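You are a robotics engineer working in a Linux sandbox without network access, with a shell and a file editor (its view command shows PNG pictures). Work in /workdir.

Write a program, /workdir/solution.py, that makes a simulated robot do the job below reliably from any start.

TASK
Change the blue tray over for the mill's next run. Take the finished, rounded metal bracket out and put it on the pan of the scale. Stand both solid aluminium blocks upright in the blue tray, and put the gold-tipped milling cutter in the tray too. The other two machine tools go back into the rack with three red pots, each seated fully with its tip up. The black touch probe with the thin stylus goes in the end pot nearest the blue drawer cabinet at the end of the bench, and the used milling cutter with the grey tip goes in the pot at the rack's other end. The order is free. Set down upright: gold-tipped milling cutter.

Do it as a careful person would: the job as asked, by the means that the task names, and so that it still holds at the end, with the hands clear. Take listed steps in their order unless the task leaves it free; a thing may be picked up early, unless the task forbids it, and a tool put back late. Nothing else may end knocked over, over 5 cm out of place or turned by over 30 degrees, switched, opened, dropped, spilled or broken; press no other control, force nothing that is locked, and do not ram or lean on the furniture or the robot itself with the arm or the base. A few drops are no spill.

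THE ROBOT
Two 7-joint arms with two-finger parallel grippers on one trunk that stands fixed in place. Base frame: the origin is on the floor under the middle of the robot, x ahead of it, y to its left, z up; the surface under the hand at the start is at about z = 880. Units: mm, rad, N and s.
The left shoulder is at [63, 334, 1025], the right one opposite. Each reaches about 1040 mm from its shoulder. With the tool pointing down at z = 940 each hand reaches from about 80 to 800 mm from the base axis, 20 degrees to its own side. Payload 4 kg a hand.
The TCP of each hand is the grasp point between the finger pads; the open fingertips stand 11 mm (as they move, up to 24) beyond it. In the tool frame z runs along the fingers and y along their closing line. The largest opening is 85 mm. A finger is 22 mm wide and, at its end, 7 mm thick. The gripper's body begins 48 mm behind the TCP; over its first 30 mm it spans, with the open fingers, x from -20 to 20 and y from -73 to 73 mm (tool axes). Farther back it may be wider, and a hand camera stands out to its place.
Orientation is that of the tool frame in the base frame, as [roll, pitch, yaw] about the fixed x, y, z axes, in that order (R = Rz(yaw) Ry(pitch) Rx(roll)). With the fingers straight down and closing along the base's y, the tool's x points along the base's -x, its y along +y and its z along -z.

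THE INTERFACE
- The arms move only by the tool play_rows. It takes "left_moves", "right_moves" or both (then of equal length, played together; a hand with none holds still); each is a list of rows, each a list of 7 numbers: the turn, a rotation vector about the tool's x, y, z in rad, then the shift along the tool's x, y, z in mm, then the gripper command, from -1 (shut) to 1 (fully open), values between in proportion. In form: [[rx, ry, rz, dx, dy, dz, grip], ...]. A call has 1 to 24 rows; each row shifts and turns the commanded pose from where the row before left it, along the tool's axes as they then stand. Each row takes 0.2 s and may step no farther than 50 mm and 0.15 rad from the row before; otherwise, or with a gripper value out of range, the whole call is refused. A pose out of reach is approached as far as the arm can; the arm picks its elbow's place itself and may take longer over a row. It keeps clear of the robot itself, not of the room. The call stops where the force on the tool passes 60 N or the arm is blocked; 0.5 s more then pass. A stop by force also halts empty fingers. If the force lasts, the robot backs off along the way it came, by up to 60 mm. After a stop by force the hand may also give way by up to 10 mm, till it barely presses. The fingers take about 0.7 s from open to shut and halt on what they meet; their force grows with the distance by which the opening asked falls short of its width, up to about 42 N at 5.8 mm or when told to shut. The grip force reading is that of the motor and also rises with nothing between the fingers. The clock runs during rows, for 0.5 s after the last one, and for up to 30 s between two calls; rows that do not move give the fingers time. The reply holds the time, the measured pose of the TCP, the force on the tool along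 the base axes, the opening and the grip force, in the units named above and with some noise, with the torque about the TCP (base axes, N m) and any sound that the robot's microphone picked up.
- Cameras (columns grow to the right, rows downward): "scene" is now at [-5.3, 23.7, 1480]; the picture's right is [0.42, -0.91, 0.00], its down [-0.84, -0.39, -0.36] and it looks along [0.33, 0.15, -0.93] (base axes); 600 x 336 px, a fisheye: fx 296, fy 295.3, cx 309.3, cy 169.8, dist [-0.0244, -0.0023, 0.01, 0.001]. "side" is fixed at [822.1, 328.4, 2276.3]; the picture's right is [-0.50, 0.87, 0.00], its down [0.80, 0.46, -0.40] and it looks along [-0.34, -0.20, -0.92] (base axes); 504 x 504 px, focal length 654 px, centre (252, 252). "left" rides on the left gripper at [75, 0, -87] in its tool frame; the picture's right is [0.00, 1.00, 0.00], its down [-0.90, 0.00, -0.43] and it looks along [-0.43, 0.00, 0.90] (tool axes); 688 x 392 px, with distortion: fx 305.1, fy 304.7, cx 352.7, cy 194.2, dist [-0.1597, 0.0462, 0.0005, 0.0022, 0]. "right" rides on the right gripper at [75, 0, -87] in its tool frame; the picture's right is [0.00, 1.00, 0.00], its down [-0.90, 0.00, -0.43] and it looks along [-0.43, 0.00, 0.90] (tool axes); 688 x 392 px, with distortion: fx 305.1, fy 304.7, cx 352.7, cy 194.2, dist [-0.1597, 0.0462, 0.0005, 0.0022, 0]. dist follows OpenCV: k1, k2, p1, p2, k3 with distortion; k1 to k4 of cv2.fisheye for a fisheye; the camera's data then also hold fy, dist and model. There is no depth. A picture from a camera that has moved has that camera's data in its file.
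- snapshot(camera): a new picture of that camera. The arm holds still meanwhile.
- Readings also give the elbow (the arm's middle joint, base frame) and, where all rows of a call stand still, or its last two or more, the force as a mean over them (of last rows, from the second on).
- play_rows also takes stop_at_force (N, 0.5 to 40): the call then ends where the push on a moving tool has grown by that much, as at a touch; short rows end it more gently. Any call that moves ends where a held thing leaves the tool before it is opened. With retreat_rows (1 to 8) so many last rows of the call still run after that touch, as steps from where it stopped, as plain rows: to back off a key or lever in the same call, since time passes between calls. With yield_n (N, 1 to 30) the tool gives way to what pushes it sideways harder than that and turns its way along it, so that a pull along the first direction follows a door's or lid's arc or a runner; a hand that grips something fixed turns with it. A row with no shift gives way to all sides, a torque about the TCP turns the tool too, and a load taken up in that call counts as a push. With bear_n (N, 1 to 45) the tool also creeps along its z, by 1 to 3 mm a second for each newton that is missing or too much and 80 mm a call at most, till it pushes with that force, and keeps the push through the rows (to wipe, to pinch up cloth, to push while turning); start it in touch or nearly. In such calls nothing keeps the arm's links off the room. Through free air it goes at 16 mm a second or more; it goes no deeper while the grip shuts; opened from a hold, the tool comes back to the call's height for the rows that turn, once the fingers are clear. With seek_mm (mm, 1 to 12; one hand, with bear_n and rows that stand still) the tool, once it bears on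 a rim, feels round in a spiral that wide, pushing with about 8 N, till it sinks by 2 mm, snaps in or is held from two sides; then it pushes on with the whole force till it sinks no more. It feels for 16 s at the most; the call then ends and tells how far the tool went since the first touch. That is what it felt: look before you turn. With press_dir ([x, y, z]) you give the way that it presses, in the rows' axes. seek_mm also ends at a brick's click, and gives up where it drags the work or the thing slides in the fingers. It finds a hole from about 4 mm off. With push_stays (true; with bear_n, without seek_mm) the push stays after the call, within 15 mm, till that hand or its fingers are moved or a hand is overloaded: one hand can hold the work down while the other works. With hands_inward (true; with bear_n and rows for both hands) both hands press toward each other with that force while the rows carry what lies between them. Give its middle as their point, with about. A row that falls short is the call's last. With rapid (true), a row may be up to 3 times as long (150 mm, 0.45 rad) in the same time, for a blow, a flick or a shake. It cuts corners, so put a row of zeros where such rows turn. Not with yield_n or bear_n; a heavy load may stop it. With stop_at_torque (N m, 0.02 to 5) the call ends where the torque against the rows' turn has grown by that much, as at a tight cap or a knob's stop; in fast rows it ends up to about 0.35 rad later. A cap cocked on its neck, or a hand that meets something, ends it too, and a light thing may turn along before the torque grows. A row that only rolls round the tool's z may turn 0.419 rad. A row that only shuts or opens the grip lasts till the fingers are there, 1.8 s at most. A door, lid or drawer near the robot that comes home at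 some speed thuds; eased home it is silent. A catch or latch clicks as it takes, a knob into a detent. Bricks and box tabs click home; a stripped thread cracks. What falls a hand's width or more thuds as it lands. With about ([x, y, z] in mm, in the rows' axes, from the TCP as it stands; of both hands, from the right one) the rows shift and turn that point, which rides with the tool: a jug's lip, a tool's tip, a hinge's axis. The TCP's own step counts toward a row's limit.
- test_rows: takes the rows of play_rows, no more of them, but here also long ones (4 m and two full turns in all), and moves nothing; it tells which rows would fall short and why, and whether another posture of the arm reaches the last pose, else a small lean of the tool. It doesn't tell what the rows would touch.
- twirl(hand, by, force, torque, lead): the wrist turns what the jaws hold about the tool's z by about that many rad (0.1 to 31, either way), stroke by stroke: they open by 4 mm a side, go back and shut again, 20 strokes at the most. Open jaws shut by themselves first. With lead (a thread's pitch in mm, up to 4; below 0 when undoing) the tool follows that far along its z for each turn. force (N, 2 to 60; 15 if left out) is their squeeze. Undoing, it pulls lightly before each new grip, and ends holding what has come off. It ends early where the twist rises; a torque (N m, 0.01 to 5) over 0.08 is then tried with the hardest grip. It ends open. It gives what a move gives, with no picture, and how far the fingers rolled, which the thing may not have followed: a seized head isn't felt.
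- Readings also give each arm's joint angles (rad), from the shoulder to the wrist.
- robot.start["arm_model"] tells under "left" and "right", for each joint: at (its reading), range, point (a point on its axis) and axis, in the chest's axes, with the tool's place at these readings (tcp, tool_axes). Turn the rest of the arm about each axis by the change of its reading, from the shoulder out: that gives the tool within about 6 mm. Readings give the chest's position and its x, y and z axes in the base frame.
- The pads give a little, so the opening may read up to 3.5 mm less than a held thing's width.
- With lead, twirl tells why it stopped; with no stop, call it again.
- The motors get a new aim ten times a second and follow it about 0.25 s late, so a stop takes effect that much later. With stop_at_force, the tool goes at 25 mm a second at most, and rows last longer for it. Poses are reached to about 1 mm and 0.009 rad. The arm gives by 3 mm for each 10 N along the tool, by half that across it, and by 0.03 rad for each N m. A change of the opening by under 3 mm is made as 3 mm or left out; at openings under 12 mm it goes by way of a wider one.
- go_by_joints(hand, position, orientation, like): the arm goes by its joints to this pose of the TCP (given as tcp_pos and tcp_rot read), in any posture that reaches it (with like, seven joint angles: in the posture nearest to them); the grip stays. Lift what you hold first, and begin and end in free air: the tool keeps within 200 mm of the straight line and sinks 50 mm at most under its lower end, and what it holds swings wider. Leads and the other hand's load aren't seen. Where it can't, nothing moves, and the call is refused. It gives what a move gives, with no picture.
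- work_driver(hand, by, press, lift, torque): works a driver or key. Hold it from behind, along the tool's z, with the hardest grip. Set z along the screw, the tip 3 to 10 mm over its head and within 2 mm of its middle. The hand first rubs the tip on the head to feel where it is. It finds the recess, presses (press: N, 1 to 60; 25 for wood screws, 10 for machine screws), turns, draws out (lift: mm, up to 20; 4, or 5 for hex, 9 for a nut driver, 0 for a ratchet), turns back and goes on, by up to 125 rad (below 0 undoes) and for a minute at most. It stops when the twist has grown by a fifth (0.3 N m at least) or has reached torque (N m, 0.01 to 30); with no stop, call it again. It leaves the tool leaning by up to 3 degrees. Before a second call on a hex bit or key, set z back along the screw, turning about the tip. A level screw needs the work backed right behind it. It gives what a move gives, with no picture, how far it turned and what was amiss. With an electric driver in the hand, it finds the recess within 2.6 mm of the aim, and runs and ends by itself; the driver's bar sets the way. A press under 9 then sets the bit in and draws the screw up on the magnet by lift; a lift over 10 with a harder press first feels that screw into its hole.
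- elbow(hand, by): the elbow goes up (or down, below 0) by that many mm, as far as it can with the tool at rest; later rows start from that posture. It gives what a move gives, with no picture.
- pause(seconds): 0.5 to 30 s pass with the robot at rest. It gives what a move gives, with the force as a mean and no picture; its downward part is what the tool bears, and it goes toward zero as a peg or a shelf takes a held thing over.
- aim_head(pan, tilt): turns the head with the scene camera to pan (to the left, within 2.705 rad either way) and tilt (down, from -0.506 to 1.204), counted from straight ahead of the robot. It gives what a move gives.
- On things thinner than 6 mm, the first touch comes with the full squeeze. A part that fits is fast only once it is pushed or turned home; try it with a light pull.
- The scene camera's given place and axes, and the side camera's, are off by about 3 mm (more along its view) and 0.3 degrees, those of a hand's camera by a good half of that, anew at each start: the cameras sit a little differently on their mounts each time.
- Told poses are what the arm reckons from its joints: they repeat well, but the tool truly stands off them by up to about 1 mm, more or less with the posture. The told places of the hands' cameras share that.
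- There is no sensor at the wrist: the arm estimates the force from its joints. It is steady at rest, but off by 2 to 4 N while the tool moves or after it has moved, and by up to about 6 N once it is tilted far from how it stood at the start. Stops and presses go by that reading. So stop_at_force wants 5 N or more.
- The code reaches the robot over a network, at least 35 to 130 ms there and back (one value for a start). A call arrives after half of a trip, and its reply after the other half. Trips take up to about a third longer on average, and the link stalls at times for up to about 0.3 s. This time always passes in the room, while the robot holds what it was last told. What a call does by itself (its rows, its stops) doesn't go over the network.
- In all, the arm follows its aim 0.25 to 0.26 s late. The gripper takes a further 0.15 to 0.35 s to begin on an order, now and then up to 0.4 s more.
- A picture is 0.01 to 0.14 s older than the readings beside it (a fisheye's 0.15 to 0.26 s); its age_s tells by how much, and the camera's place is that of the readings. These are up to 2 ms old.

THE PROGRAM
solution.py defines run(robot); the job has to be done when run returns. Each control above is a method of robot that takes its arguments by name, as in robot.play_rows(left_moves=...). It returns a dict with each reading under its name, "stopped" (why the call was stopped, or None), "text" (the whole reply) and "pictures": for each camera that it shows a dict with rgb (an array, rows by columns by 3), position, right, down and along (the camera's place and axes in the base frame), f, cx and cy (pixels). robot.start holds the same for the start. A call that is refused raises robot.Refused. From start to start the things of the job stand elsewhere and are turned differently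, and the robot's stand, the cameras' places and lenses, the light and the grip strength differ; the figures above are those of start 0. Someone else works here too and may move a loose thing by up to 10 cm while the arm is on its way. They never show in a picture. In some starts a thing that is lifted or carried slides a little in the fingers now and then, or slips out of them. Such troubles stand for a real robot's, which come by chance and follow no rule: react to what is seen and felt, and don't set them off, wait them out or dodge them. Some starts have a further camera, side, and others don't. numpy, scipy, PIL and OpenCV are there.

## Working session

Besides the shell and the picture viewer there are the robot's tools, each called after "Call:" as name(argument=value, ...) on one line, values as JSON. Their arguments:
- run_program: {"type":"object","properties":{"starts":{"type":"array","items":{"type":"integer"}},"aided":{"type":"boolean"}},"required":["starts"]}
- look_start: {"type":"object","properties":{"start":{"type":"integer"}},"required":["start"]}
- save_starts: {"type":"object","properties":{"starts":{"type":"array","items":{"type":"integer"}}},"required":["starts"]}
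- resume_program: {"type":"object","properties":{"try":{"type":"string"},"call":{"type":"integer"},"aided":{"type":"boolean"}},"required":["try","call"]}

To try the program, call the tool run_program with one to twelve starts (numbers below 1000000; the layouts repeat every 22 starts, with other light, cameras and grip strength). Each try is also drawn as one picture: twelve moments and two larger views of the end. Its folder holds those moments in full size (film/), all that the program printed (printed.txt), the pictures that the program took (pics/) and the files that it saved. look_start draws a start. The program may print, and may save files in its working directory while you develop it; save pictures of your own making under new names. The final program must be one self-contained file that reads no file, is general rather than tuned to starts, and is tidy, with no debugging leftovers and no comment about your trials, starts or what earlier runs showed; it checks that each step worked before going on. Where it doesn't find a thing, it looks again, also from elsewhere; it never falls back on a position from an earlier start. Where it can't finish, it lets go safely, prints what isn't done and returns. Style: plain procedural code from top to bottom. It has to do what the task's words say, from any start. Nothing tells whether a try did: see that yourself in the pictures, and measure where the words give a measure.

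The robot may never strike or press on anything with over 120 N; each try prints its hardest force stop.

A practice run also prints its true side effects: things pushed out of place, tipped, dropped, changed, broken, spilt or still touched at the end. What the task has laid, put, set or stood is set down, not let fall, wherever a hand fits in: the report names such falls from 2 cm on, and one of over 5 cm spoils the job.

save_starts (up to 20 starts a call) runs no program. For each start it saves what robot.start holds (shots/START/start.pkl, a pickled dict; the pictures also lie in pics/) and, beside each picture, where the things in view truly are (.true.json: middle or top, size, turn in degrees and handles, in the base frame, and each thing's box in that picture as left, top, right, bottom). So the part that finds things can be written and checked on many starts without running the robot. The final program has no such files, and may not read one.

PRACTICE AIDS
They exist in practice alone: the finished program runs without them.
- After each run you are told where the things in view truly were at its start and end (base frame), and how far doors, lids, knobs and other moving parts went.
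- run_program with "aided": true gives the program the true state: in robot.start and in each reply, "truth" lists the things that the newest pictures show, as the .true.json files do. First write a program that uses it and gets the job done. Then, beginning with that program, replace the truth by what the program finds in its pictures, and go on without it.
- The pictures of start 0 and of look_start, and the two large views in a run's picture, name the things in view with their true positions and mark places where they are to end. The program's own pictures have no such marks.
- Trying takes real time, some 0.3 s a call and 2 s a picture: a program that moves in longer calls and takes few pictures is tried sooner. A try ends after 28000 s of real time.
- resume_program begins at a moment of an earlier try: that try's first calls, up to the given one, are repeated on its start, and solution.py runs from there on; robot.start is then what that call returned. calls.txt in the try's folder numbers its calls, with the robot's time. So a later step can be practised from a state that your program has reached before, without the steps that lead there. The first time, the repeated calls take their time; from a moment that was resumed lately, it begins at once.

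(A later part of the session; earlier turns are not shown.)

```bash
cd /workdir/dev; cat p1_head.py p0_dev.py p2_plan.py p2b_choose.py
```

```text
"""Change the blue tray over: bracket onto the scale, blocks and gold cutter into the tray, other tools into the rack.

Lengths are in mm, angles in rad, places in the base frame. A thing is a dict: its kind and the pose of its foot
(x, y, z, yaw, tilt, roll), with xy, z and yaw also by name.
"""
from itertools import product

import cv2
import numpy as np
from scipy.spatial.transform import Rotation, Slerp

HANDS = ("left", "right")
UP = np.array([0.0, 0.0, 1.0])
BENCH = 880.0
TRAY_FLOOR = BENCH + 4
POT_FLOOR = BENCH + 13
POT_RIM = BENCH + 46
PAN = BENCH + 105
POT_PITCH = 120.0

# Bulk of each kind in its own axes: middle x, y, half length, half width, corner radius, bottom, top.
HOLDER = [(0, 0, 23, 23, 23, 0, 32), (0, 0, 31.5, 31.5, 31.5, 32, 53), (0, 0, 20, 20, 20, 53, 95)]
BULK = {
    "scale": [(30, 0, 170, 160, 0, 0, 104), (-142, 0, 14, 18, 0, 0, 320), (-140, 0, 20, 90, 0, 312, 418)],
    "tray": [(0, 100.5, 154, 4, 0, 0, 60), (0, -100.5, 154, 4, 0, 0, 60),
             (150.5, 0, 4, 104, 0, 0, 60), (-150.5, 0, 4, 104, 0, 0, 60)],
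    "rack": [(0, 0, 190, 50, 0, 0, 10)] + [(x, 0, 36.5, 36.5, 36.5, 10, 45) for x in (-POT_PITCH, 0, POT_PITCH)],
    "bracket": [(0, 0, 64, 33, 0, 0, 22), (0, 0, 60, 18, 0, 22, 46), (30, 0, 30, 8, 0, 46, 72),
                (42, 0, 13, 8, 0, 72, 91)],
    "block": [(0, 0, 65, 35, 0, 0, 100)],
    "gold": HOLDER + [(0, 0, 7, 7, 7, 95, 142)],
    "used": HOLDER + [(0, 0, 7, 7, 7, 95, 142)],
    "probe": HOLDER + [(0, 0, 16, 16, 16, 95, 120), (0, 0, 2, 2, 2, 120, 156)],
}
TOOLS = ("gold", "used", "probe")
HEAD_MAST = (0, 0, 0, 55, 45, 30, 800, 1560)
CLUTTER_TOP = BENCH + 215
FAR_CLUTTER_TOP = BENCH + 400

# Balls that cover the hand behind its fingers, in tool axes: x, y, z, radius.
HAND_BALLS = np.array([
    (0, 0, -68, 20), (0, 0, -108, 40), (0, 0, -145, 42), (0, 0, -185, 42), (0, 0, -225, 42), (0, 0, -268, 48),
    (80, 0, -92, 26), (64, 24, -136, 30), (64, -24, -136, 30), (-40, 0, -86, 20), (-40, 0, -112, 20),
    (0, 52, -80, 21), (0, -52, -80, 21)], float)

# Ways to take each kind: lean of the hand from straight down, grip point along the thing's x and over its foot, cost.
SLANTED = [(0.62, 0, 85, 6), (0.78, 0, 84, 8), (0.95, 0, 84, 11), (1.15, 0, 83, 15)]
GRIPS = {
    "block": [(0.0, 0, 78, 0), (0.26, 0, 79, 3), (0.52, 0, 81, 6), (0.68, 0, 86, 9)],
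    "bracket": [(0.0, 8, 77, 0), (0.26, 8, 78, 3), (0.52, 8, 79, 6), (0.78, 8, 80, 9)],
    "gold": SLANTED + [(0.0, 0, 99, 25), (0.35, 0, 97, 25)],
    "used": SLANTED + [(0.0, 0, 99, 25), (0.35, 0, 97, 25)],
    "probe": SLANTED,
}
NECK = 85.0
HOIST = 110.0
HANGING_TILT = 0.55
HEADROOM = {"block": 28.0, "bracket": 22.0, "gold": 20.0, "used": 20.0, "probe": 20.0}
CURVE = np.linspace(0, 1, 21)[:, None]
STANDOFF = 105.0
RELEASE = 22.0
LEAST_MARGIN = 8.0
VIA_SPREAD = np.array([0.3, 0.25, 0.3, 0.25, 0.2, 0.2, 0.1])
WEIGHT = {"block": 24.5, "bracket": 10.5, "gold": 9.0, "used": 9.0, "probe": 9.0}
WIDTH = {"block": 70.0, "bracket": 16.0, "gold": 42.0, "used": 42.0, "probe": 42.0}

# Weights of the links in N: the joints that each lies between (7 is the TCP), how far along, and the weight.
LINK_WEIGHTS = [(1, 3, 0.24, 11.4), (1, 3, 0.78, 11.4), (3, 5, 0.24, 9.1), (3, 5, 0.87, 6.6),
                (5, 7, 0.15, 6.6), (5, 7, 0.44, 4.9), (5, 7, 0.68, 9.8)]
TORQUE_LIMITS = np.array([34.3, 34.3, 34.3, 34.3, 8.0, 8.0, 8.0])

# Where each kind belongs: the thing that takes it, the height of its foot, and spots on that thing with their cost.
HOMES = {
    "bracket": ("scale", PAN, [(0, 0, 0), (0, -55, 2), (22, -55, 3), (-22, -55, 3)]),
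    "block": ("tray", TRAY_FLOOR, [(u, v, abs(v) / 4) for u in (-97, 97) for v in (0, -14, 14)]),
    "gold": ("tray", TRAY_FLOOR, [(0, 0, 0), (0, -40, 2), (0, 40, 2)]),
    "probe": ("rack", POT_FLOOR, [(-POT_PITCH, 0, 0)]),
    "used": ("rack", POT_FLOOR, [(POT_PITCH, 0, 0)]),
}
BLOCKS = ("first block", "second block")
ORDER = ("bracket", *BLOCKS, "used", "probe", "gold")
PAN_HALF = np.array([110.0, 148.0])
TRAY_HALF = np.array([150.0, 100.0])
POTS_HALF = np.array([150.0, 30.0])
FAIR_MERIT = -4.0
MOST_TRANSFERS = 30

# For each kind: the spacing of the places tried in a picture, and the score from which a fit is believed.
SEARCH_STEP = {"scale": 16, "tray": 16, "rack": 16, "block": 10, "bracket": 8, "gold": 6, "used": 6, "probe": 6}
SURE = {"scale": 0.42, "tray": 0.48, "rack": 0.42, "block": 0.5, "bracket": 0.33, "gold": 0.42, "used": 0.42,
        "probe": 0.41}
NAMES = ("scale", "tray", "rack", "gold", "probe", *BLOCKS, "used", "bracket")
WORKSPACE = np.array([[580.0, 0.0], [430.0, 850.0]])
FIXTURES = ("scale", "rack")
LOOKOUTS = np.array(list(product((420.0, 780.0), (-420.0, 0.0, 380.0))))
STRAY = 130.0
PIVOT = 70.0
SLIGHT_TILT = 0.1
MOST_TILT = 0.5
CLEAR_SCORE = 0.56
SURE_COCKED = 0.48
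SURE_FALLEN = 0.3

# Ways in which a dropped tool may rest: its tilt, and the height of its lowest point over the support.
COCKED = list(product((0.0, 0.17, 0.34), (0, 15, 33)))
FALLEN = list(product((1.83, 1.52, 1.2, 0.9, 0.6), [0]))
WOOD = np.array([0.15, 0.0, -0.2])
FOCUS = np.array([-97.0, 0.0, 273.0])

now = {}
arms = {}
world = {}
landmarks = {}
ruled_out = {name: [] for name in NAMES}
given_up = set()
setbacks = {hand: [] for hand in HANDS}
attempts = {name: 0 for name in ORDER}
grip_order = {hand: 1.0 for hand in HANDS}


import pickle, time
np.set_printoptions(precision=2, suppress=True, linewidth=220)
DATA, LOG = [], []
def log(*a):
    line = ' '.join(str(x) for x in a); LOG.append('%.0f %s' % (now.get('time', 0), line))
    if '!!' in line: print(LOG[-1][:150])
def st(h, tag):
    log('    ', tag, pose_of(h)[0], 'F', now[h + '_force'], 'w', now[h + '_gripper_width'], now[h + '_grip_force'], now['stopped'] or '', now.get('sound') or '')
    if now['stopped'] and 'as much as' not in now['stopped']: log('   !! stop', tag, now['stopped'])
def record(camera):
    import inspect
    pic = {k: v for k, v in now['pictures'][camera].items() if k != 'rgb'}
    pic['png'] = cv2.imencode('.png', np.ascontiguousarray(now['pictures'][camera]['rgb']))[1]
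    f = inspect.stack()[2]; tag = f.function + ' ' + str(f.frame.f_locals.get('name', '') if f.function != 'survey' else '')
    log('  pic', len(DATA), camera, tag)
    DATA.append(dict(tag=tag.strip(), cam=camera, now={k: v for k, v in now.items() if k not in ('pictures', 'text', 'truth')}, pic=pic, truth=now.get('truth'), world=dict(world), grip=dict(grip_order)))
def note(what, name, fit):
    if fit['score'] == -1: return log('    ', what, name, 'nothing')
    W = true_world(now['truth']) if now.get('truth') else {}
    e = [fit['pose'][:3] - W[m]['pose'][:3] for m in W if kind_of(m) == kind_of(name)]
    log('    ', what, name, 'score %.2f share %.2f' % (fit['score'], fit['share']), fit['pose'], *(['err', min(e, key=np.linalg.norm)] if e else []))
def true_world(tr):
    W = {}; pots = {}; blocks = []
    for t in tr:
        n = t['name']; p = np.array(t.get('centre', t.get('top'))[:2], float); y = np.radians(t.get('yaw', 0)); z = t.get('foot_top_z', [880])[0]; tilt = np.radians(t.get('tilt', 0))
        if n == 'milled bracket': W['bracket'] = make_thing('bracket', *p, z, y - np.pi, tilt)
        elif n == 'aluminium block': blocks.append(make_thing('block', *p, z, y, tilt))
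        elif n == 'parts scale pan': W['scale'] = make_thing('scale', *p, 880., y - np.pi / 2)
        elif n == 'parts tray': W['tray'] = make_thing('tray', *p, 880., y)
        elif n == 'touch probe': W['probe'] = make_thing('probe', *p, z, 0, tilt)
        elif n == 'used milling cutter': W['used'] = make_thing('used', *p, z, 0, tilt)
        elif n == 'gold-tipped milling cutter': W['gold'] = make_thing('gold', *p, z, 0, tilt)
        elif 'rack pot' in n: pots[n[0]] = p
    if pots: W['rack'] = make_thing('rack', *np.mean([p + [0, 120 if k == 'l' else -120] for k, p in pots.items()], 0), 880., np.pi / 2)
    pairs = sorted((np.linalg.norm(b['xy'] - world[n]['xy']) if n in world else 130, i, n) for i, b in enumerate(blocks) for n in BLOCKS)
    taken = set()
    for d, i, n in pairs:
        if i not in taken and n not in W: W[n] = blocks[i]; taken.add(i)
    return W


# ---------------------------------------------------------------- geometry

def turn_z(angle):
    return Rotation.from_rotvec(np.multiply.outer(angle, UP)).as_matrix()


def grid(*ranges):
    return np.array(list(product(*ranges)), float)


def wrap(angle, period=2 * np.pi):
    return (angle + period / 2) % period - period / 2


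def hand_axes(heading, lean=0.0):
    """Tool axes with the fingers leaning from straight down toward the heading and the camera on that side."""
    return turn_z(heading) @ Rotation.from_rotvec([0, -lean, 0]).as_matrix() @ np.diag([1.0, -1.0, -1.0])


def make_thing(kind, x, y, z, yaw=0.0, tilt=0.0, roll=0.0):
    pose = np.array([x, y, z, yaw, tilt, roll], float)
    return {"kind": kind, "pose": pose, "xy": pose[:2], "z": z, "yaw": yaw, "close": False}


def axes_of(poses):
    return Rotation.from_euler("ZYX", poses[..., 3:]).as_matrix()


def spot_on(thing, x, y=0.0):
    return thing["xy"] + turn_z(thing["yaw"])[:2, :2] @ [x, y]


def middle_of(thing):
    return thing["xy"] + PIVOT * axes_of(thing["pose"])[:2, 2]


def tilt_of(thing):
    return np.arccos(min(axes_of(thing["pose"])[2, 2], 1))


def stands(thing):
    """Whether the thing is upright enough to be lifted as it is."""
    return tilt_of(thing) < MOST_TILT


def solids_of(things):
    """Upright rounded boxes, a row each: x, y, yaw, half length, half width, corner radius, bottom, top."""
    solids = []
    for thing in things:
        plumb = tilt_of(thing) < SLIGHT_TILT
        lean = np.eye(3) if plumb else axes_of(thing["pose"] * [0, 0, 0, 0, 1, 1])
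        for x, y, hx, hy, corner, low, top in BULK[thing["kind"]]:
            (x, y, z), (hx, hy, hz) = lean @ [x, y, (low + top) / 2], np.abs(lean) @ [hx, hy, (top - low) / 2]
            solids.append((*spot_on(thing, x, y), thing["yaw"], hx, hy, corner * plumb,
                           thing["z"] + z - hz, thing["z"] + z + hz))
    return np.array(solids).reshape(-1, 8)


def clutter_beside(things):
    """Solids that stand for whatever is on the bench to the left and right of the job's things."""
    sideways = np.concatenate([skin(thing)[:, 1] for thing in things])
    left, right = sideways.max() + 20, sideways.min() - 100
    near = [(760, y, 0, 600, 500, 0, BENCH, CLUTTER_TOP) for y in (left + 500, right - 500)]
    far = [(900, y, 0, 460, 500, 0, BENCH, FAR_CLUTTER_TOP) for y in (max(left, 500) + 500, min(right, -500) - 500)]
    return np.array(near + far)


def flat_distance(points, solid):
    x, y, yaw, hx, hy, corner = solid[:6]
    dx, dy = points[..., 0] - x, points[..., 1] - y
    u = np.abs(dx * np.cos(yaw) + dy * np.sin(yaw)) - hx + corner
    v = np.abs(dy * np.cos(yaw) - dx * np.sin(yaw)) - hy + corner
    return np.hypot(np.maximum(u, 0), np.maximum(v, 0)) + np.minimum(np.maximum(u, v), 0) - corner


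def distance(points, solids):
    nearest = np.full(points.shape[:-1], 500.0)
    for solid in solids:
        flat = flat_distance(points, solid)
        high = np.maximum(solid[6] - points[..., 2], points[..., 2] - solid[7])
        gap = np.hypot(np.maximum(flat, 0), np.maximum(high, 0)) + np.minimum(np.maximum(flat, high), 0)
        nearest = np.minimum(nearest, gap)
    return nearest


def skin(thing):
    """Points on the edges of a thing's bulk."""
    points = []
    for x, y, hx, hy, corner, low, top in BULK[thing["kind"]]:
        if corner:
            rim = [(hx * np.cos(a), hx * np.sin(a)) for a in np.arange(8) * np.pi / 4]
        else:
            rim = [(hx * u, hy * v) for u in (-1, -0.5, 0, 0.5, 1) for v in (-1, 1)] + [(hx, 0), (-hx, 0)]
        points += [(x + u, y + v, z) for u, v in rim for z in (low, top)]
    return points @ axes_of(thing["pose"]).T + thing["pose"][:3]


# ---------------------------------------------------------------- arm model

def make_arm(start, hand):
    arm = {key: np.array(start["arm_model"][hand][key], float)
           for key in ("at", "range", "point", "axis", "tcp", "tool_axes")}
    arm["axis"] /= np.linalg.norm(arm["axis"], axis=1, keepdims=True)
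    arm["cross"] = np.cross(np.eye(3), arm["axis"][:, None])
    arm["chest"] = np.array(start["chest position"], float)
    points, axes, tcp, tool = (part[0] for part in frames(arm, np.zeros((1, 7))))
    arm.update(shoulder=points[1], lengths=np.diff([*points[1::2, 2], tcp[2]]), signs=np.sign(axes[::2, 2]), rest=tool)
    return arm


def frames(arm, postures):
    """Joint points, joint axes, TCP and tool axes for each posture."""
    turn, shift = np.tile(np.eye(3), (len(postures), 1, 1)), arm["chest"]
    points, axes = [], []
    for angle, point, axis, cross in zip((postures - arm["at"]).T, arm["point"], arm["axis"], arm["cross"]):
        points.append(turn @ point + shift)
        axes.append(turn @ axis)
        angle = angle[:, None, None]
        turn = turn @ (np.eye(3) + np.sin(angle) * cross + (1 - np.cos(angle)) * (cross @ cross))
        shift = points[-1] - turn @ point
    return np.stack(points, 1), np.stack(axes, 1), turn @ arm["tcp"] + shift, turn @ arm["tool_axes"].T


def settle(arm, postures, places, tools, rounds=2):
    """Least joint motion to the poses, as the arm makes it in rows. Gives the postures and the miss in mm."""
    for done in range(rounds + 1):
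        points, axes, tcp, tool = frames(arm, postures)
        error = np.hstack([(places - tcp) / 300, np.cross(tool, tools, axis=1).sum(2) / 2])
        if done == rounds:
            return postures, np.linalg.norm(error, axis=1) * 300
        rates = np.concatenate([np.cross(axes, tcp[:, None] - points) / 300, axes], 2)
        pull = np.linalg.solve(rates.transpose(0, 2, 1) @ rates + 1e-3 * np.eye(6), error[..., None])
        postures = postures + np.clip((rates @ pull)[..., 0], -0.3, 0.3)


def joint_room(arm, postures):
    """How far the postures keep from the joints' ends and from a stretched elbow."""
    room = np.minimum(postures - arm["range"][:, 0], arm["range"][:, 1] - postures).min(-1)
    return np.minimum(room, postures[..., 3] - 0.3)


def strain(arm, postures, weight):
    """The largest share of its holding torque that any joint needs with that weight in the hand."""
    points, axes, tcp, _ = frames(arm, postures)
    chain = np.concatenate([points, tcp[:, None]], 1)
    torques = np.zeros_like(postures)
    for first, last, share, newtons in LINK_WEIGHTS + [(5, 7, 1.0, weight)]:
        lever = (chain[:, first] + share * (chain[:, last] - chain[:, first]))[:, None] - points
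        moment = newtons / 1000 * (lever[..., 0] * axes[..., 1] - lever[..., 1] * axes[..., 0])
        torques[:, :first + 2] += moment[:, :first + 2]
    return (np.abs(torques) / TORQUE_LIMITS).max(1)


def zyz(turns, flip):
    middle = flip * np.arccos(np.clip(turns[:, 2, 2], -1, 1))
    first = np.arctan2(flip * turns[:, 1, 2], flip * turns[:, 0, 2])
    return first, middle, np.arctan2(flip * turns[:, 2, 1], -flip * turns[:, 2, 0])
< truncated lines 319-409 >
...s, tools, costs = (np.array(part) for part in zip(*grips))
    axes = axes_of(thing["pose"])
    return places @ axes.T + thing["pose"][:3], axes @ tools, costs


def room_for_fingers(thing):
    """The opening that needs free room. A fallen tool rolls aside, so the fingers can squeeze in beside it."""
    return 85.0 if stands(thing) else 30.0


def curves_to(thing, goal, solids):
    """A few curves to the goal, each with its carrying height and cost.

    They are the straight line, a bow to either side, and those that run lowest and most over the open bench, where
    a thing that slips out comes to least harm.
    """
    ahead = goal["xy"] - thing["xy"]
    aside = np.array([-ahead[1], ahead[0]]) / max(np.linalg.norm(ahead), 1)
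    bows = np.vstack([np.outer([0, -150, 150], [1, 1]), grid(range(-480, 481, 60), range(-480, 481, 60))])
    bulges = bows @ (3 * CURVE * (1 - CURVE) * np.hstack([1 - CURVE, CURVE])).T
    curves = thing["xy"] + CURVE * ahead + bulges[..., None] * aside
    radius = 32 + 45 * np.sin(tilt_of(thing)) if thing["kind"] in TOOLS else 74
    gaps, low = np.stack([flat_distance(curves, solid) for solid in solids], 2) - radius, solids[:, 7] < CLUTTER_TOP
    levels = np.where(gaps[..., low].min(1) < 15, solids[low, 7], 0).max(1, initial=max(goal["z"], POT_RIM))
    levels = levels + HEADROOM[thing["kind"]] + thing["z"] - skin(thing)[:, 2].min()
    astray = (curves < curves[0].min(0) - [10, 60]).any(2) | (curves[..., 0] > curves[0, :, 0].max() + 60)
    barred = astray | (gaps[..., ~low & (solids[:, 6] < BENCH + 150)].min(2) < 0)
    risks = 1 + 2 * (gaps[..., low].min(2) < 0) + 10 * barred
    costs = (np.linalg.norm(np.diff(curves, axis=1), axis=2) * risks[:, 1:]).sum(1) / 150 + levels / 8
    chosen = [0, 1, 2]
    for number in np.argsort(costs)[:40]:
        if len(chosen) < 6 and costs[number] < costs[0] and np.abs(bulges[chosen] - bulges[number]).max(1).min() > 30:
            chosen.append(number)
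    return zip(curves[chosen], levels[chosen], costs[chosen] - costs.min() + (levels.min() - BENCH) / 40)


def routes_to(thing, goals, solids):
    """Ways to the goals and their costs. A way is the thing's poses: as it is, along a curve, and set down."""
    routes, costs, start = [], [], thing["pose"]
    for goal in goals:
        turns = wrap(goal["yaw"] - thing["yaw"], goal["period"]) + goal["period"] * np.arange(-8, 9)
        for (curve, level, cost), turn in product(curves_to(thing, goal, solids), turns[np.abs(turns) < 3.3]):
            end = np.r_[goal["pose"][:3], thing["yaw"] + turn, 0, 0]
            aloft = np.c_[curve, np.full(len(curve), level), start[3:] + CURVE * (end - start)[3:]]
            routes.append(np.vstack([start, aloft, end]))
            costs.append(goal["cost"] + cost + 1.5 * abs(turn))
    return np.array(routes), np.array(costs)


def carry_margins(arm, postures, places, tools, thing, solids, least):
    """End posture and least margin of each carry through these poses of the hand, which then draws back."""
    margins, alive, ends = np.full(len(postures), 30.0), np.arange(len(postures)), postures.copy()
    loads, last = (skin(thing) - places[:, :1]) @ tools[:, 0], places.shape[1] - 1
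    places = np.hstack([places, places[:, -1:] - STANDOFF * tools[:, -1:, :, 2]])
    for leg in range(last + 1):
        place, tool, aloft = places[alive, leg], tools[alive, leg], 0 < leg < last - 1
        turn = Rotation.from_matrix(tools[alive, min(leg + 1, last)] @ tool.transpose(0, 2, 1)).as_rotvec()
        ends[alive], margin = sweep(arm, ends[alive], place, tool, places[alive, leg + 1] - place, turn,
                                    1 if aloft else 3, solids, min(WIDTH[thing["kind"]] + RELEASE * (leg >= last - 1), 85),
                                    load=loads[alive] if aloft else None, weight=WEIGHT[thing["kind"]] * (leg < last))
        margins[alive] = np.minimum(margins[alive], margin)
        alive = alive[margin > least]
        if not len(alive):
            break
    return ends, margins


def best_carry(arm, postures, places, tools, costs, thing, goals, solids, least=LEAST_MARGIN):
    """Try the routes from each gripping posture, the cheapest first. Gives the best one, or None."""
    routes, route_costs = routes_to(thing, goals, solids)
    turns = axes_of(routes.reshape(-1, 6)).reshape(len(routes), -1, 3, 3) @ axes_of(thing["pose"]).T
    levers = places - thing["pose"][:3]
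    wrists = np.einsum("rwij,gj->grwi", turns[:, 2::7], levers - arm["lengths"][2] * tools[..., 2]) + routes[:, 2::7, :3]
    span = np.linalg.norm(wrists - arm["shoulder"], axis=3)
    within_reach = (span < arm["lengths"][:2].sum() - 10) & (span > 245) & (wrists[..., 2] > BENCH + 115)
    number, route = np.nonzero(within_reach.all(2))
    cost = costs[number] + route_costs[route]
    order, best = np.argsort(cost), None
    for first in range(0, min(len(order), 20000), 400):
        some = order[first:first + 400]
        if best and (best["merit"] > 30 - cost[some[0]] or first >= 6000):
            break
        ways = routes[route[some], :, :3] + np.einsum("nwij,nj->nwi", turns[route[some]], levers[number[some]])
        ends, margins = carry_margins(arm, postures[number[some]], ways, turns[route[some]] @ tools[number[some], None],
                                      thing, solids, least)
        for i, end, margin in zip(some, ends, margins):
            if margin > least and (not best or margin - cost[i] > best["merit"]):
                best = {"number": number[i], "route": routes[route[i]], "end": end, "merit": margin - cost[i]}
    return best


def best_hoist(arm, postures, costs, thing, solids):
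    """The gripping posture from which the hand best goes straight up with the thing, or None."""
    _, _, places, tools = frames(arm, postures)
    margins = sweep(arm, postures, places, tools, HOIST * UP, np.zeros(3), 3, solids, room_for_fingers(thing),
                    weight=WEIGHT[thing["kind"]])[1]
    merits = np.where(margins > LEAST_MARGIN, np.minimum(margins, 30) - costs, -np.inf)
    return {"number": merits.argmax(), "route": None, "merit": merits.max()} if np.isfinite(merits.max()) else None


def plan_transfer(arm, thing, goals, solids, failed):
    """The best way for one arm to take the thing to one of the goals, or None. Grips that have failed cost more.

    A fallen tool swings in the fingers, so for that only the lift is planned.
    """
    places, tools, costs = grips_on(thing)
    back = STANDOFF * tools[:, :, 2]
    costs = costs + 8 * sum(np.linalg.norm(places - back - place, axis=1) < 15 for place in failed) ** 2
    grip, above = postures_for(arm, places - back, tools)
    if not len(grip):
        return None
    holding, margin = sweep(arm, above, (places - back)[grip], tools[grip], back[grip], np.zeros(3), 4, solids,
                            room_for_fingers(thing), solids_of([thing]))
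    good = margin > (LEAST_MARGIN if stands(thing) else 0)
    if not good.any():
        return None
    grip, above, holding = grip[good], above[good], holding[good]
    costs = costs[grip] + np.maximum(30 - margin[good], 0) + np.abs(above[:, [2, 4]]).sum(1)
    if stands(thing):
        carry = best_carry(arm, holding, places[grip], tools[grip], costs, thing, goals, solids)
    else:
        carry = best_hoist(arm, holding, costs, thing, solids)
    return carry and dict(carry, grip=grip[carry["number"]], start=above[carry["number"]])


def joint_paths_margin(arm, paths, solids, opening, steps=14):
    """The least clearance of each path; a path is a row of postures with straight joint motion between them."""
    shares = (np.arange(1, steps + 1) / steps)[:, None]
    samples = paths[:, :-1, None] + shares * np.diff(paths, axis=1)[:, :, None]
    samples = samples.reshape(-1, 7)
    height = frames(arm, samples)[2][:, 2] - min(BENCH + 110, frames(arm, paths[0, [0, -1]])[2][:, 2].min() - 45)
    return np.minimum(clearance(arm, samples, solids, opening), height).reshape(len(paths), -1).min(1)


def plan_joint_path(arm, start, end, solids):
    """Postures that lead the open, empty hand from start to end with room to spare, or None."""
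    wanted = min(45.0, *(clearance(arm, np.array([start, end]), solids) - 2))
    direct = np.array([[start, end]])
    if joint_paths_margin(arm, direct, solids, 85.0, 40)[0] >= wanted:
        return direct[0]
    random, best = np.random.default_rng(0), (min(LEAST_MARGIN, wanted), None)
    for shares in ([0.5], [0.3, 0.7], [0.15, 0.5, 0.85]):
        vias = start + np.outer(shares, end - start) + random.normal(size=(300, len(shares), 7)) * VIA_SPREAD
        vias[..., 3] -= 0.2
        vias[..., 5] += 0.2
        vias = np.clip(vias, arm["range"][:, 0] + 0.1, arm["range"][:, 1] - 0.1)
        paths = np.concatenate([np.tile(start, (300, 1, 1)), vias, np.tile(end, (300, 1, 1))], 1)
        margins = np.minimum(joint_paths_margin(arm, paths, solids, 85.0), wanted)
        pick = np.argmax(margins - 2 * np.abs(np.diff(paths, axis=1))[..., :6].sum((1, 2)))
        if margins[pick] >= best[0]:
            best = (margins[pick], paths[pick])
        if best[0] >= wanted - 5 and best[1] is not None:
            break
    return best[1]


# ---------------------------------------------------------------- choosing what to move, and where

def obstacles(hand, without=None):
    other = HANDS[hand == "left"]
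    things = [thing for name, thing in world.items() if name != without]
    return np.vstack([solids_of(things), HEAD_MAST, clutter_beside(world.values()),
                      arm_solids(arms[other], posture_of(other))])


def local_to(host, points):
    return (points[..., :2] - host["xy"]) @ turn_z(host["yaw"])[:2, :2]


def sits(thing):
    """Whether the thing stands squarely on the bench, the pan, the tray's floor or a pot's."""
    return tilt_of(thing) < SLIGHT_TILT and abs(thing["z"] - support_at(thing["xy"])) < 7


def is_home(name):
    if name not in world or not sits(world[name]):
        return False
    thing = world[name]
    host, z, spots = HOMES[thing["kind"]]
    if host not in world or abs(thing["z"] - z) > 7:
        return False
    if host == "rack":
        return np.linalg.norm(local_to(world[host], thing["xy"]) - spots[0][:2]) < (7.5 if thing["close"] else 13)
    return bool((np.abs(local_to(world[host], skin(thing))) < (PAN_HALF if host == "scale" else TRAY_HALF)).all())


def make_goal(thing, period, cost):
    """The thing as it is to end, turned from there by any multiple of the period."""
    return dict(thing, period=period, cost=cost)


def has_room(name, goal):
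    """Whether the thing would keep clear of the other loose things at the goal."""
    others = [world[other] for other in ORDER if other in world and other != name]
    return all(min(distance(skin(goal), solids_of([other])).min(),
                   distance(skin(other), solids_of([goal])).min()) > 8 for other in others)


def home_goals(name):
    kind = world[name]["kind"]
    host, z, spots = HOMES[kind]
    if host not in world:
        return []
    goals = [make_goal(make_thing(kind, *spot_on(world[host], u, v), z, world[host]["yaw"] + np.pi / 2),
                       np.pi if kind == "block" else np.pi / 6, cost) for u, v, cost in spots]
    if kind == "block" and not any(is_home(block) for block in BLOCKS):
        for goal in goals:
            goal["cost"] += 10 * (goal["xy"][1] > world[host]["xy"][1])
    return [goal for goal in goals if has_room(name, goal)]


def bench_goals(name):
    """Free spots on the bench among rack, tray and scale, well apart, those that both arms reach best first."""
    kind, hosts = world[name]["kind"], np.array([world[host]["xy"] for host in world if host not in ORDER])
    low, high = hosts.min(0), hosts.max(0)
    spots = np.mgrid[low[0]:high[0] + 50:15, low[1] - 100:high[1] + 50:15].reshape(2, -1).T
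    solids = solids_of([thing for other, thing in world.items() if other != name])
    half, period = np.max([part[2:4] for part in BULK[kind]], 0), np.pi / 6 if kind in TOOLS else np.pi
    footprint, options, goals = np.mgrid[-1:1:9j, -1:1:5j].reshape(2, -1).T * half, [], []
    for yaw in np.arange(0, period, np.pi / 4):
        covered = spots[:, None] + footprint @ turn_z(yaw)[:2, :2].T
        room = np.min([flat_distance(covered, solid).min(1) for solid in solids], 0)
        free = (room > 12) & (support_at(spots) == BENCH) & (covered[..., 0].min(1) > low[0] - 55)
        costs = np.linalg.norm(spots - [400, 0], axis=1) / 25 + np.maximum(45 - room, 0) / 3
        options += [make_goal(make_thing(kind, *xy, BENCH, yaw), period, cost)
                    for xy, cost in zip(spots[free], costs[free])]
    for option in sorted(options, key=lambda option: option["cost"]):
        if all(goal["yaw"] != option["yaw"] or np.linalg.norm(goal["xy"] - option["xy"]) > 60 for goal in goals):
            goals.append(option)
    return goals[:20]


def best_transfer(name, thing, goals):
    """The best way for either arm to take the thing to one of the goals, or None."""
    plans = {hand: plan_transfer(arms[hand], thing, goals, obstacles(hand, name), setbacks[hand]) for hand in HANDS}
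    plans = [dict(plan, name=name, hand=hand) for hand, plan in plans.items() if plan]
    return max(plans, key=lambda plan: plan["merit"], default=None)


def best_homing(name):
    return best_transfer(name, world[name], home_goals(name))


def best_relay(name):
    """A transfer to a spot on the bench from which the thing can be taken home, or None."""
    relays = []
    for goal in bench_goals(name) if stands(world[name]) else []:
        onward = best_transfer(name, goal, home_goals(name))
        first = onward and best_transfer(name, world[name], [dict(goal, cost=0)])
        if first:
            relays.append(dict(first, merit=min(first["merit"], onward["merit"]) - 12))
        if len(relays) == 3:
            break
    return max(relays, key=lambda plan: plan["merit"], default=None)


def choose_transfer(names):
    """The first of the things that can go home with room to spare, or else the best of the other ways."""
    plans = []
    for way in (best_homing, best_relay):
        for name in names:
            plan = way(name) if home_goals(name) else None
            plans += [plan] if plan else []
            if plan and plan["merit"] > FAIR_MERIT:
                return plan
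    return max(plans, key=lambda plan: plan["merit"], default=None)


def support_at(xy):
    """The height at which a thing would stand at each of these places."""
    z = np.full(xy.shape[:-1], BENCH)
    for host, half, floor in (("scale", PAN_HALF, PAN), ("tray", TRAY_HALF, TRAY_FLOOR), ("rack", POTS_HALF, POT_FLOOR)):
        if host in world:
            z = np.where((np.abs(local_to(world[host], xy)) < half).all(-1), floor, z)
    return z[()]


def stood(thing):
    return make_thing(thing["kind"], *thing["xy"], support_at(thing["xy"]), thing["yaw"])
```

```bash
cd /workdir/dev; sed -n 155,255p p2_plan.py
```

```text
def zyz(turns, flip):
    middle = flip * np.arccos(np.clip(turns[:, 2, 2], -1, 1))
    first = np.arctan2(flip * turns[:, 1, 2], flip * turns[:, 0, 2])
    return first, middle, np.arctan2(flip * turns[:, 2, 1], -flip * turns[:, 2, 0])


def postures_for(arm, places, tools, swivels=(-0.9, -0.6, -0.3, 0.0, 0.3, 0.6, 0.9)):
    """Postures that reach the poses, with the elbow swung from its top place. Gives the pose numbers and postures."""
    number, swivel, flip = (a.ravel() for a in np.meshgrid(np.arange(len(places)), swivels, (1, -1), indexing="ij"))
    upper, fore, hand = arm["lengths"]
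    reach = places[number] - hand * tools[number, :, 2] - arm["shoulder"]
    far = np.linalg.norm(reach, axis=1, keepdims=True)
    along = reach / far
    side = np.cross(UP, along)
    side /= np.linalg.norm(side, axis=1, keepdims=True) + 1e-9
    hinge = np.cos(swivel)[:, None] * side + np.sin(swivel)[:, None] * np.cross(along, side)
    rise = np.arccos(np.clip((upper ** 2 + far ** 2 - fore ** 2) / (2 * upper * far), -1, 1))
    bend = np.arccos(np.clip((far[:, 0] ** 2 - upper ** 2 - fore ** 2) / (2 * upper * fore), -1, 1))
    bone = np.cos(rise) * along + np.sin(rise) * np.cross(along, hinge)
    shoulder = np.stack([np.cross(hinge, bone), hinge, bone], 2)
    elbow = shoulder @ Rotation.from_rotvec(np.outer(bend, [0, 1, 0])).as_matrix()
    wrist = elbow.transpose(0, 2, 1) @ tools[number] @ arm["rest"].T
    postures = np.stack([*zyz(shoulder, flip), bend, *zyz(wrist, 1)], 1)
    postures[:, ::2] *= arm["signs"]
    postures, miss = settle(arm, postures, places[number], tools[number], 5)
    postures = wrap(postures)
    good = (miss < 0.5) & (joint_room(arm, postures) > 0.08)
    return number[good], postures[good]


def finger_balls(opening):
    half, tip = opening / 2, 24 - 13 * (opening / 85) ** 3
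    pads = [(x, half + 4, tip - back, 5) for x in (-7, 7) for back in (4, 18, 32)]
    balls = np.array(pads + [(0, half + 12, tip - 48, 17), (0, 0.6 * half + 28, tip - 70, 18)])
    return np.vstack([balls, balls * [1, -1, 1, 1]])


def link_balls(points):
    """Middles and radii of balls that cover the upper arm and the forearm."""
    middles = [points[:, 1] + t * (points[:, 3] - points[:, 1]) for t in np.linspace(0.25, 1, 6)]
    middles += [points[:, 3] + t * (points[:, 5] - points[:, 3]) for t in np.linspace(0.14, 1, 7)]
    return np.stack(middles, 1), np.array([52.0] * 5 + [62.0] + [50.0] * 6 + [56.0])


def carried(tcp, tool, points):
    return tcp[:, None] + points[..., :3] @ tool.transpose(0, 2, 1)


def arm_solids(arm, posture):
    points, _, tcp, tool = frames(arm, np.array([posture], float))
    links, radii = link_balls(points)
    balls = [*zip(links[0], radii), (arm["shoulder"], 65), (arm["shoulder"] - 90 * UP, 60)]
    balls += [(tcp[0] - back * tool[0, :, 2], radius) for back, radius in ((30, 65), (120, 90), (220, 45))]
    return np.array([(x, y, 0, r, r, r, z - r, z + r) for (x, y, z), r in balls])


def clearance(arm, postures, solids, opening=85.0, target=()):
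    """Free space round the arm in each posture. The fingers may touch the target, the rest may come near it."""
    points, _, tcp, tool = frames(arm, postures)
    links, radii = link_balls(points)
    body, fingers = carried(tcp, tool, HAND_BALLS), carried(tcp, tool, finger_balls(opening))
    gaps = [np.minimum(distance(links, solids), links[..., 2] - BENCH - 60) - radii,
            np.min([distance(body, solids), distance(body, target) + 25, body[..., 2] - BENCH], 0) - HAND_BALLS[:, 3],
            np.minimum(distance(fingers, solids), fingers[..., 2] - BENCH + 3) + 6 - finger_balls(opening)[:, 3]]
    return np.hstack(gaps).min(1)


# ---------------------------------------------------------------- planning

def sweep(arm, postures, places, tools, shift, turn, steps, solids, opening=85.0, target=(), load=None, weight=0.0):
    """Follow a straight shift and a turn (a rotation vector). Gives the end postures and the least margin in mm."""
    margin = np.full(len(postures), 100.0)
    for share in np.arange(1, steps + 1) / steps:
        place, tool = places + share * shift, Rotation.from_rotvec(share * turn).as_matrix() @ tools
        postures, miss = settle(arm, postures, place, tool)
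        margin = np.minimum(margin, clearance(arm, postures, solids, opening, target))
        margin = np.minimum(margin, np.where(miss < 2, 200 * (joint_room(arm, postures) - 0.04), -100.0))
        spare = 1 - strain(arm, postures, weight)
        margin = np.minimum(margin, np.where(spare > -0.008, LEAST_MARGIN + 200 * spare, -100.0))
        if load is not None:
            margin = np.minimum(margin, distance(carried(place, tool, load), solids).min(1) + 12)
    return postures, margin


def grips_on(thing):
    """Poses of the hand that hold the thing, with the cost of each."""
    if stands(thing):
        headings = np.arange(12) * np.pi / 6 if thing["kind"] in TOOLS else (0, np.pi)
        grips = [((x, 0, z), hand_axes(heading, lean), cost)
                 for lean, x, z, cost in GRIPS[thing["kind"]] for heading in headings]
    else:
        grips = [(turn_z(roll) @ [-short, 0, NECK], hand_axes(roll, max(thing["pose"][4] + lean, 0.62)),
                  short + 5 * abs(roll) + 15 * abs(lean - 0.3))
                 for lean, roll, short in product((0.3, 0.5, 0.1, -0.1), (0, -0.3, 0.3, -0.6, 0.6), (3, 10))]
    places, tools, costs = (np.array(part) for part in zip(*grips))
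    axes = axes_of(thing["pose"])
    return places @ axes.T + thing["pose"][:3], axes @ tools, costs


def room_for_fingers(thing):
```

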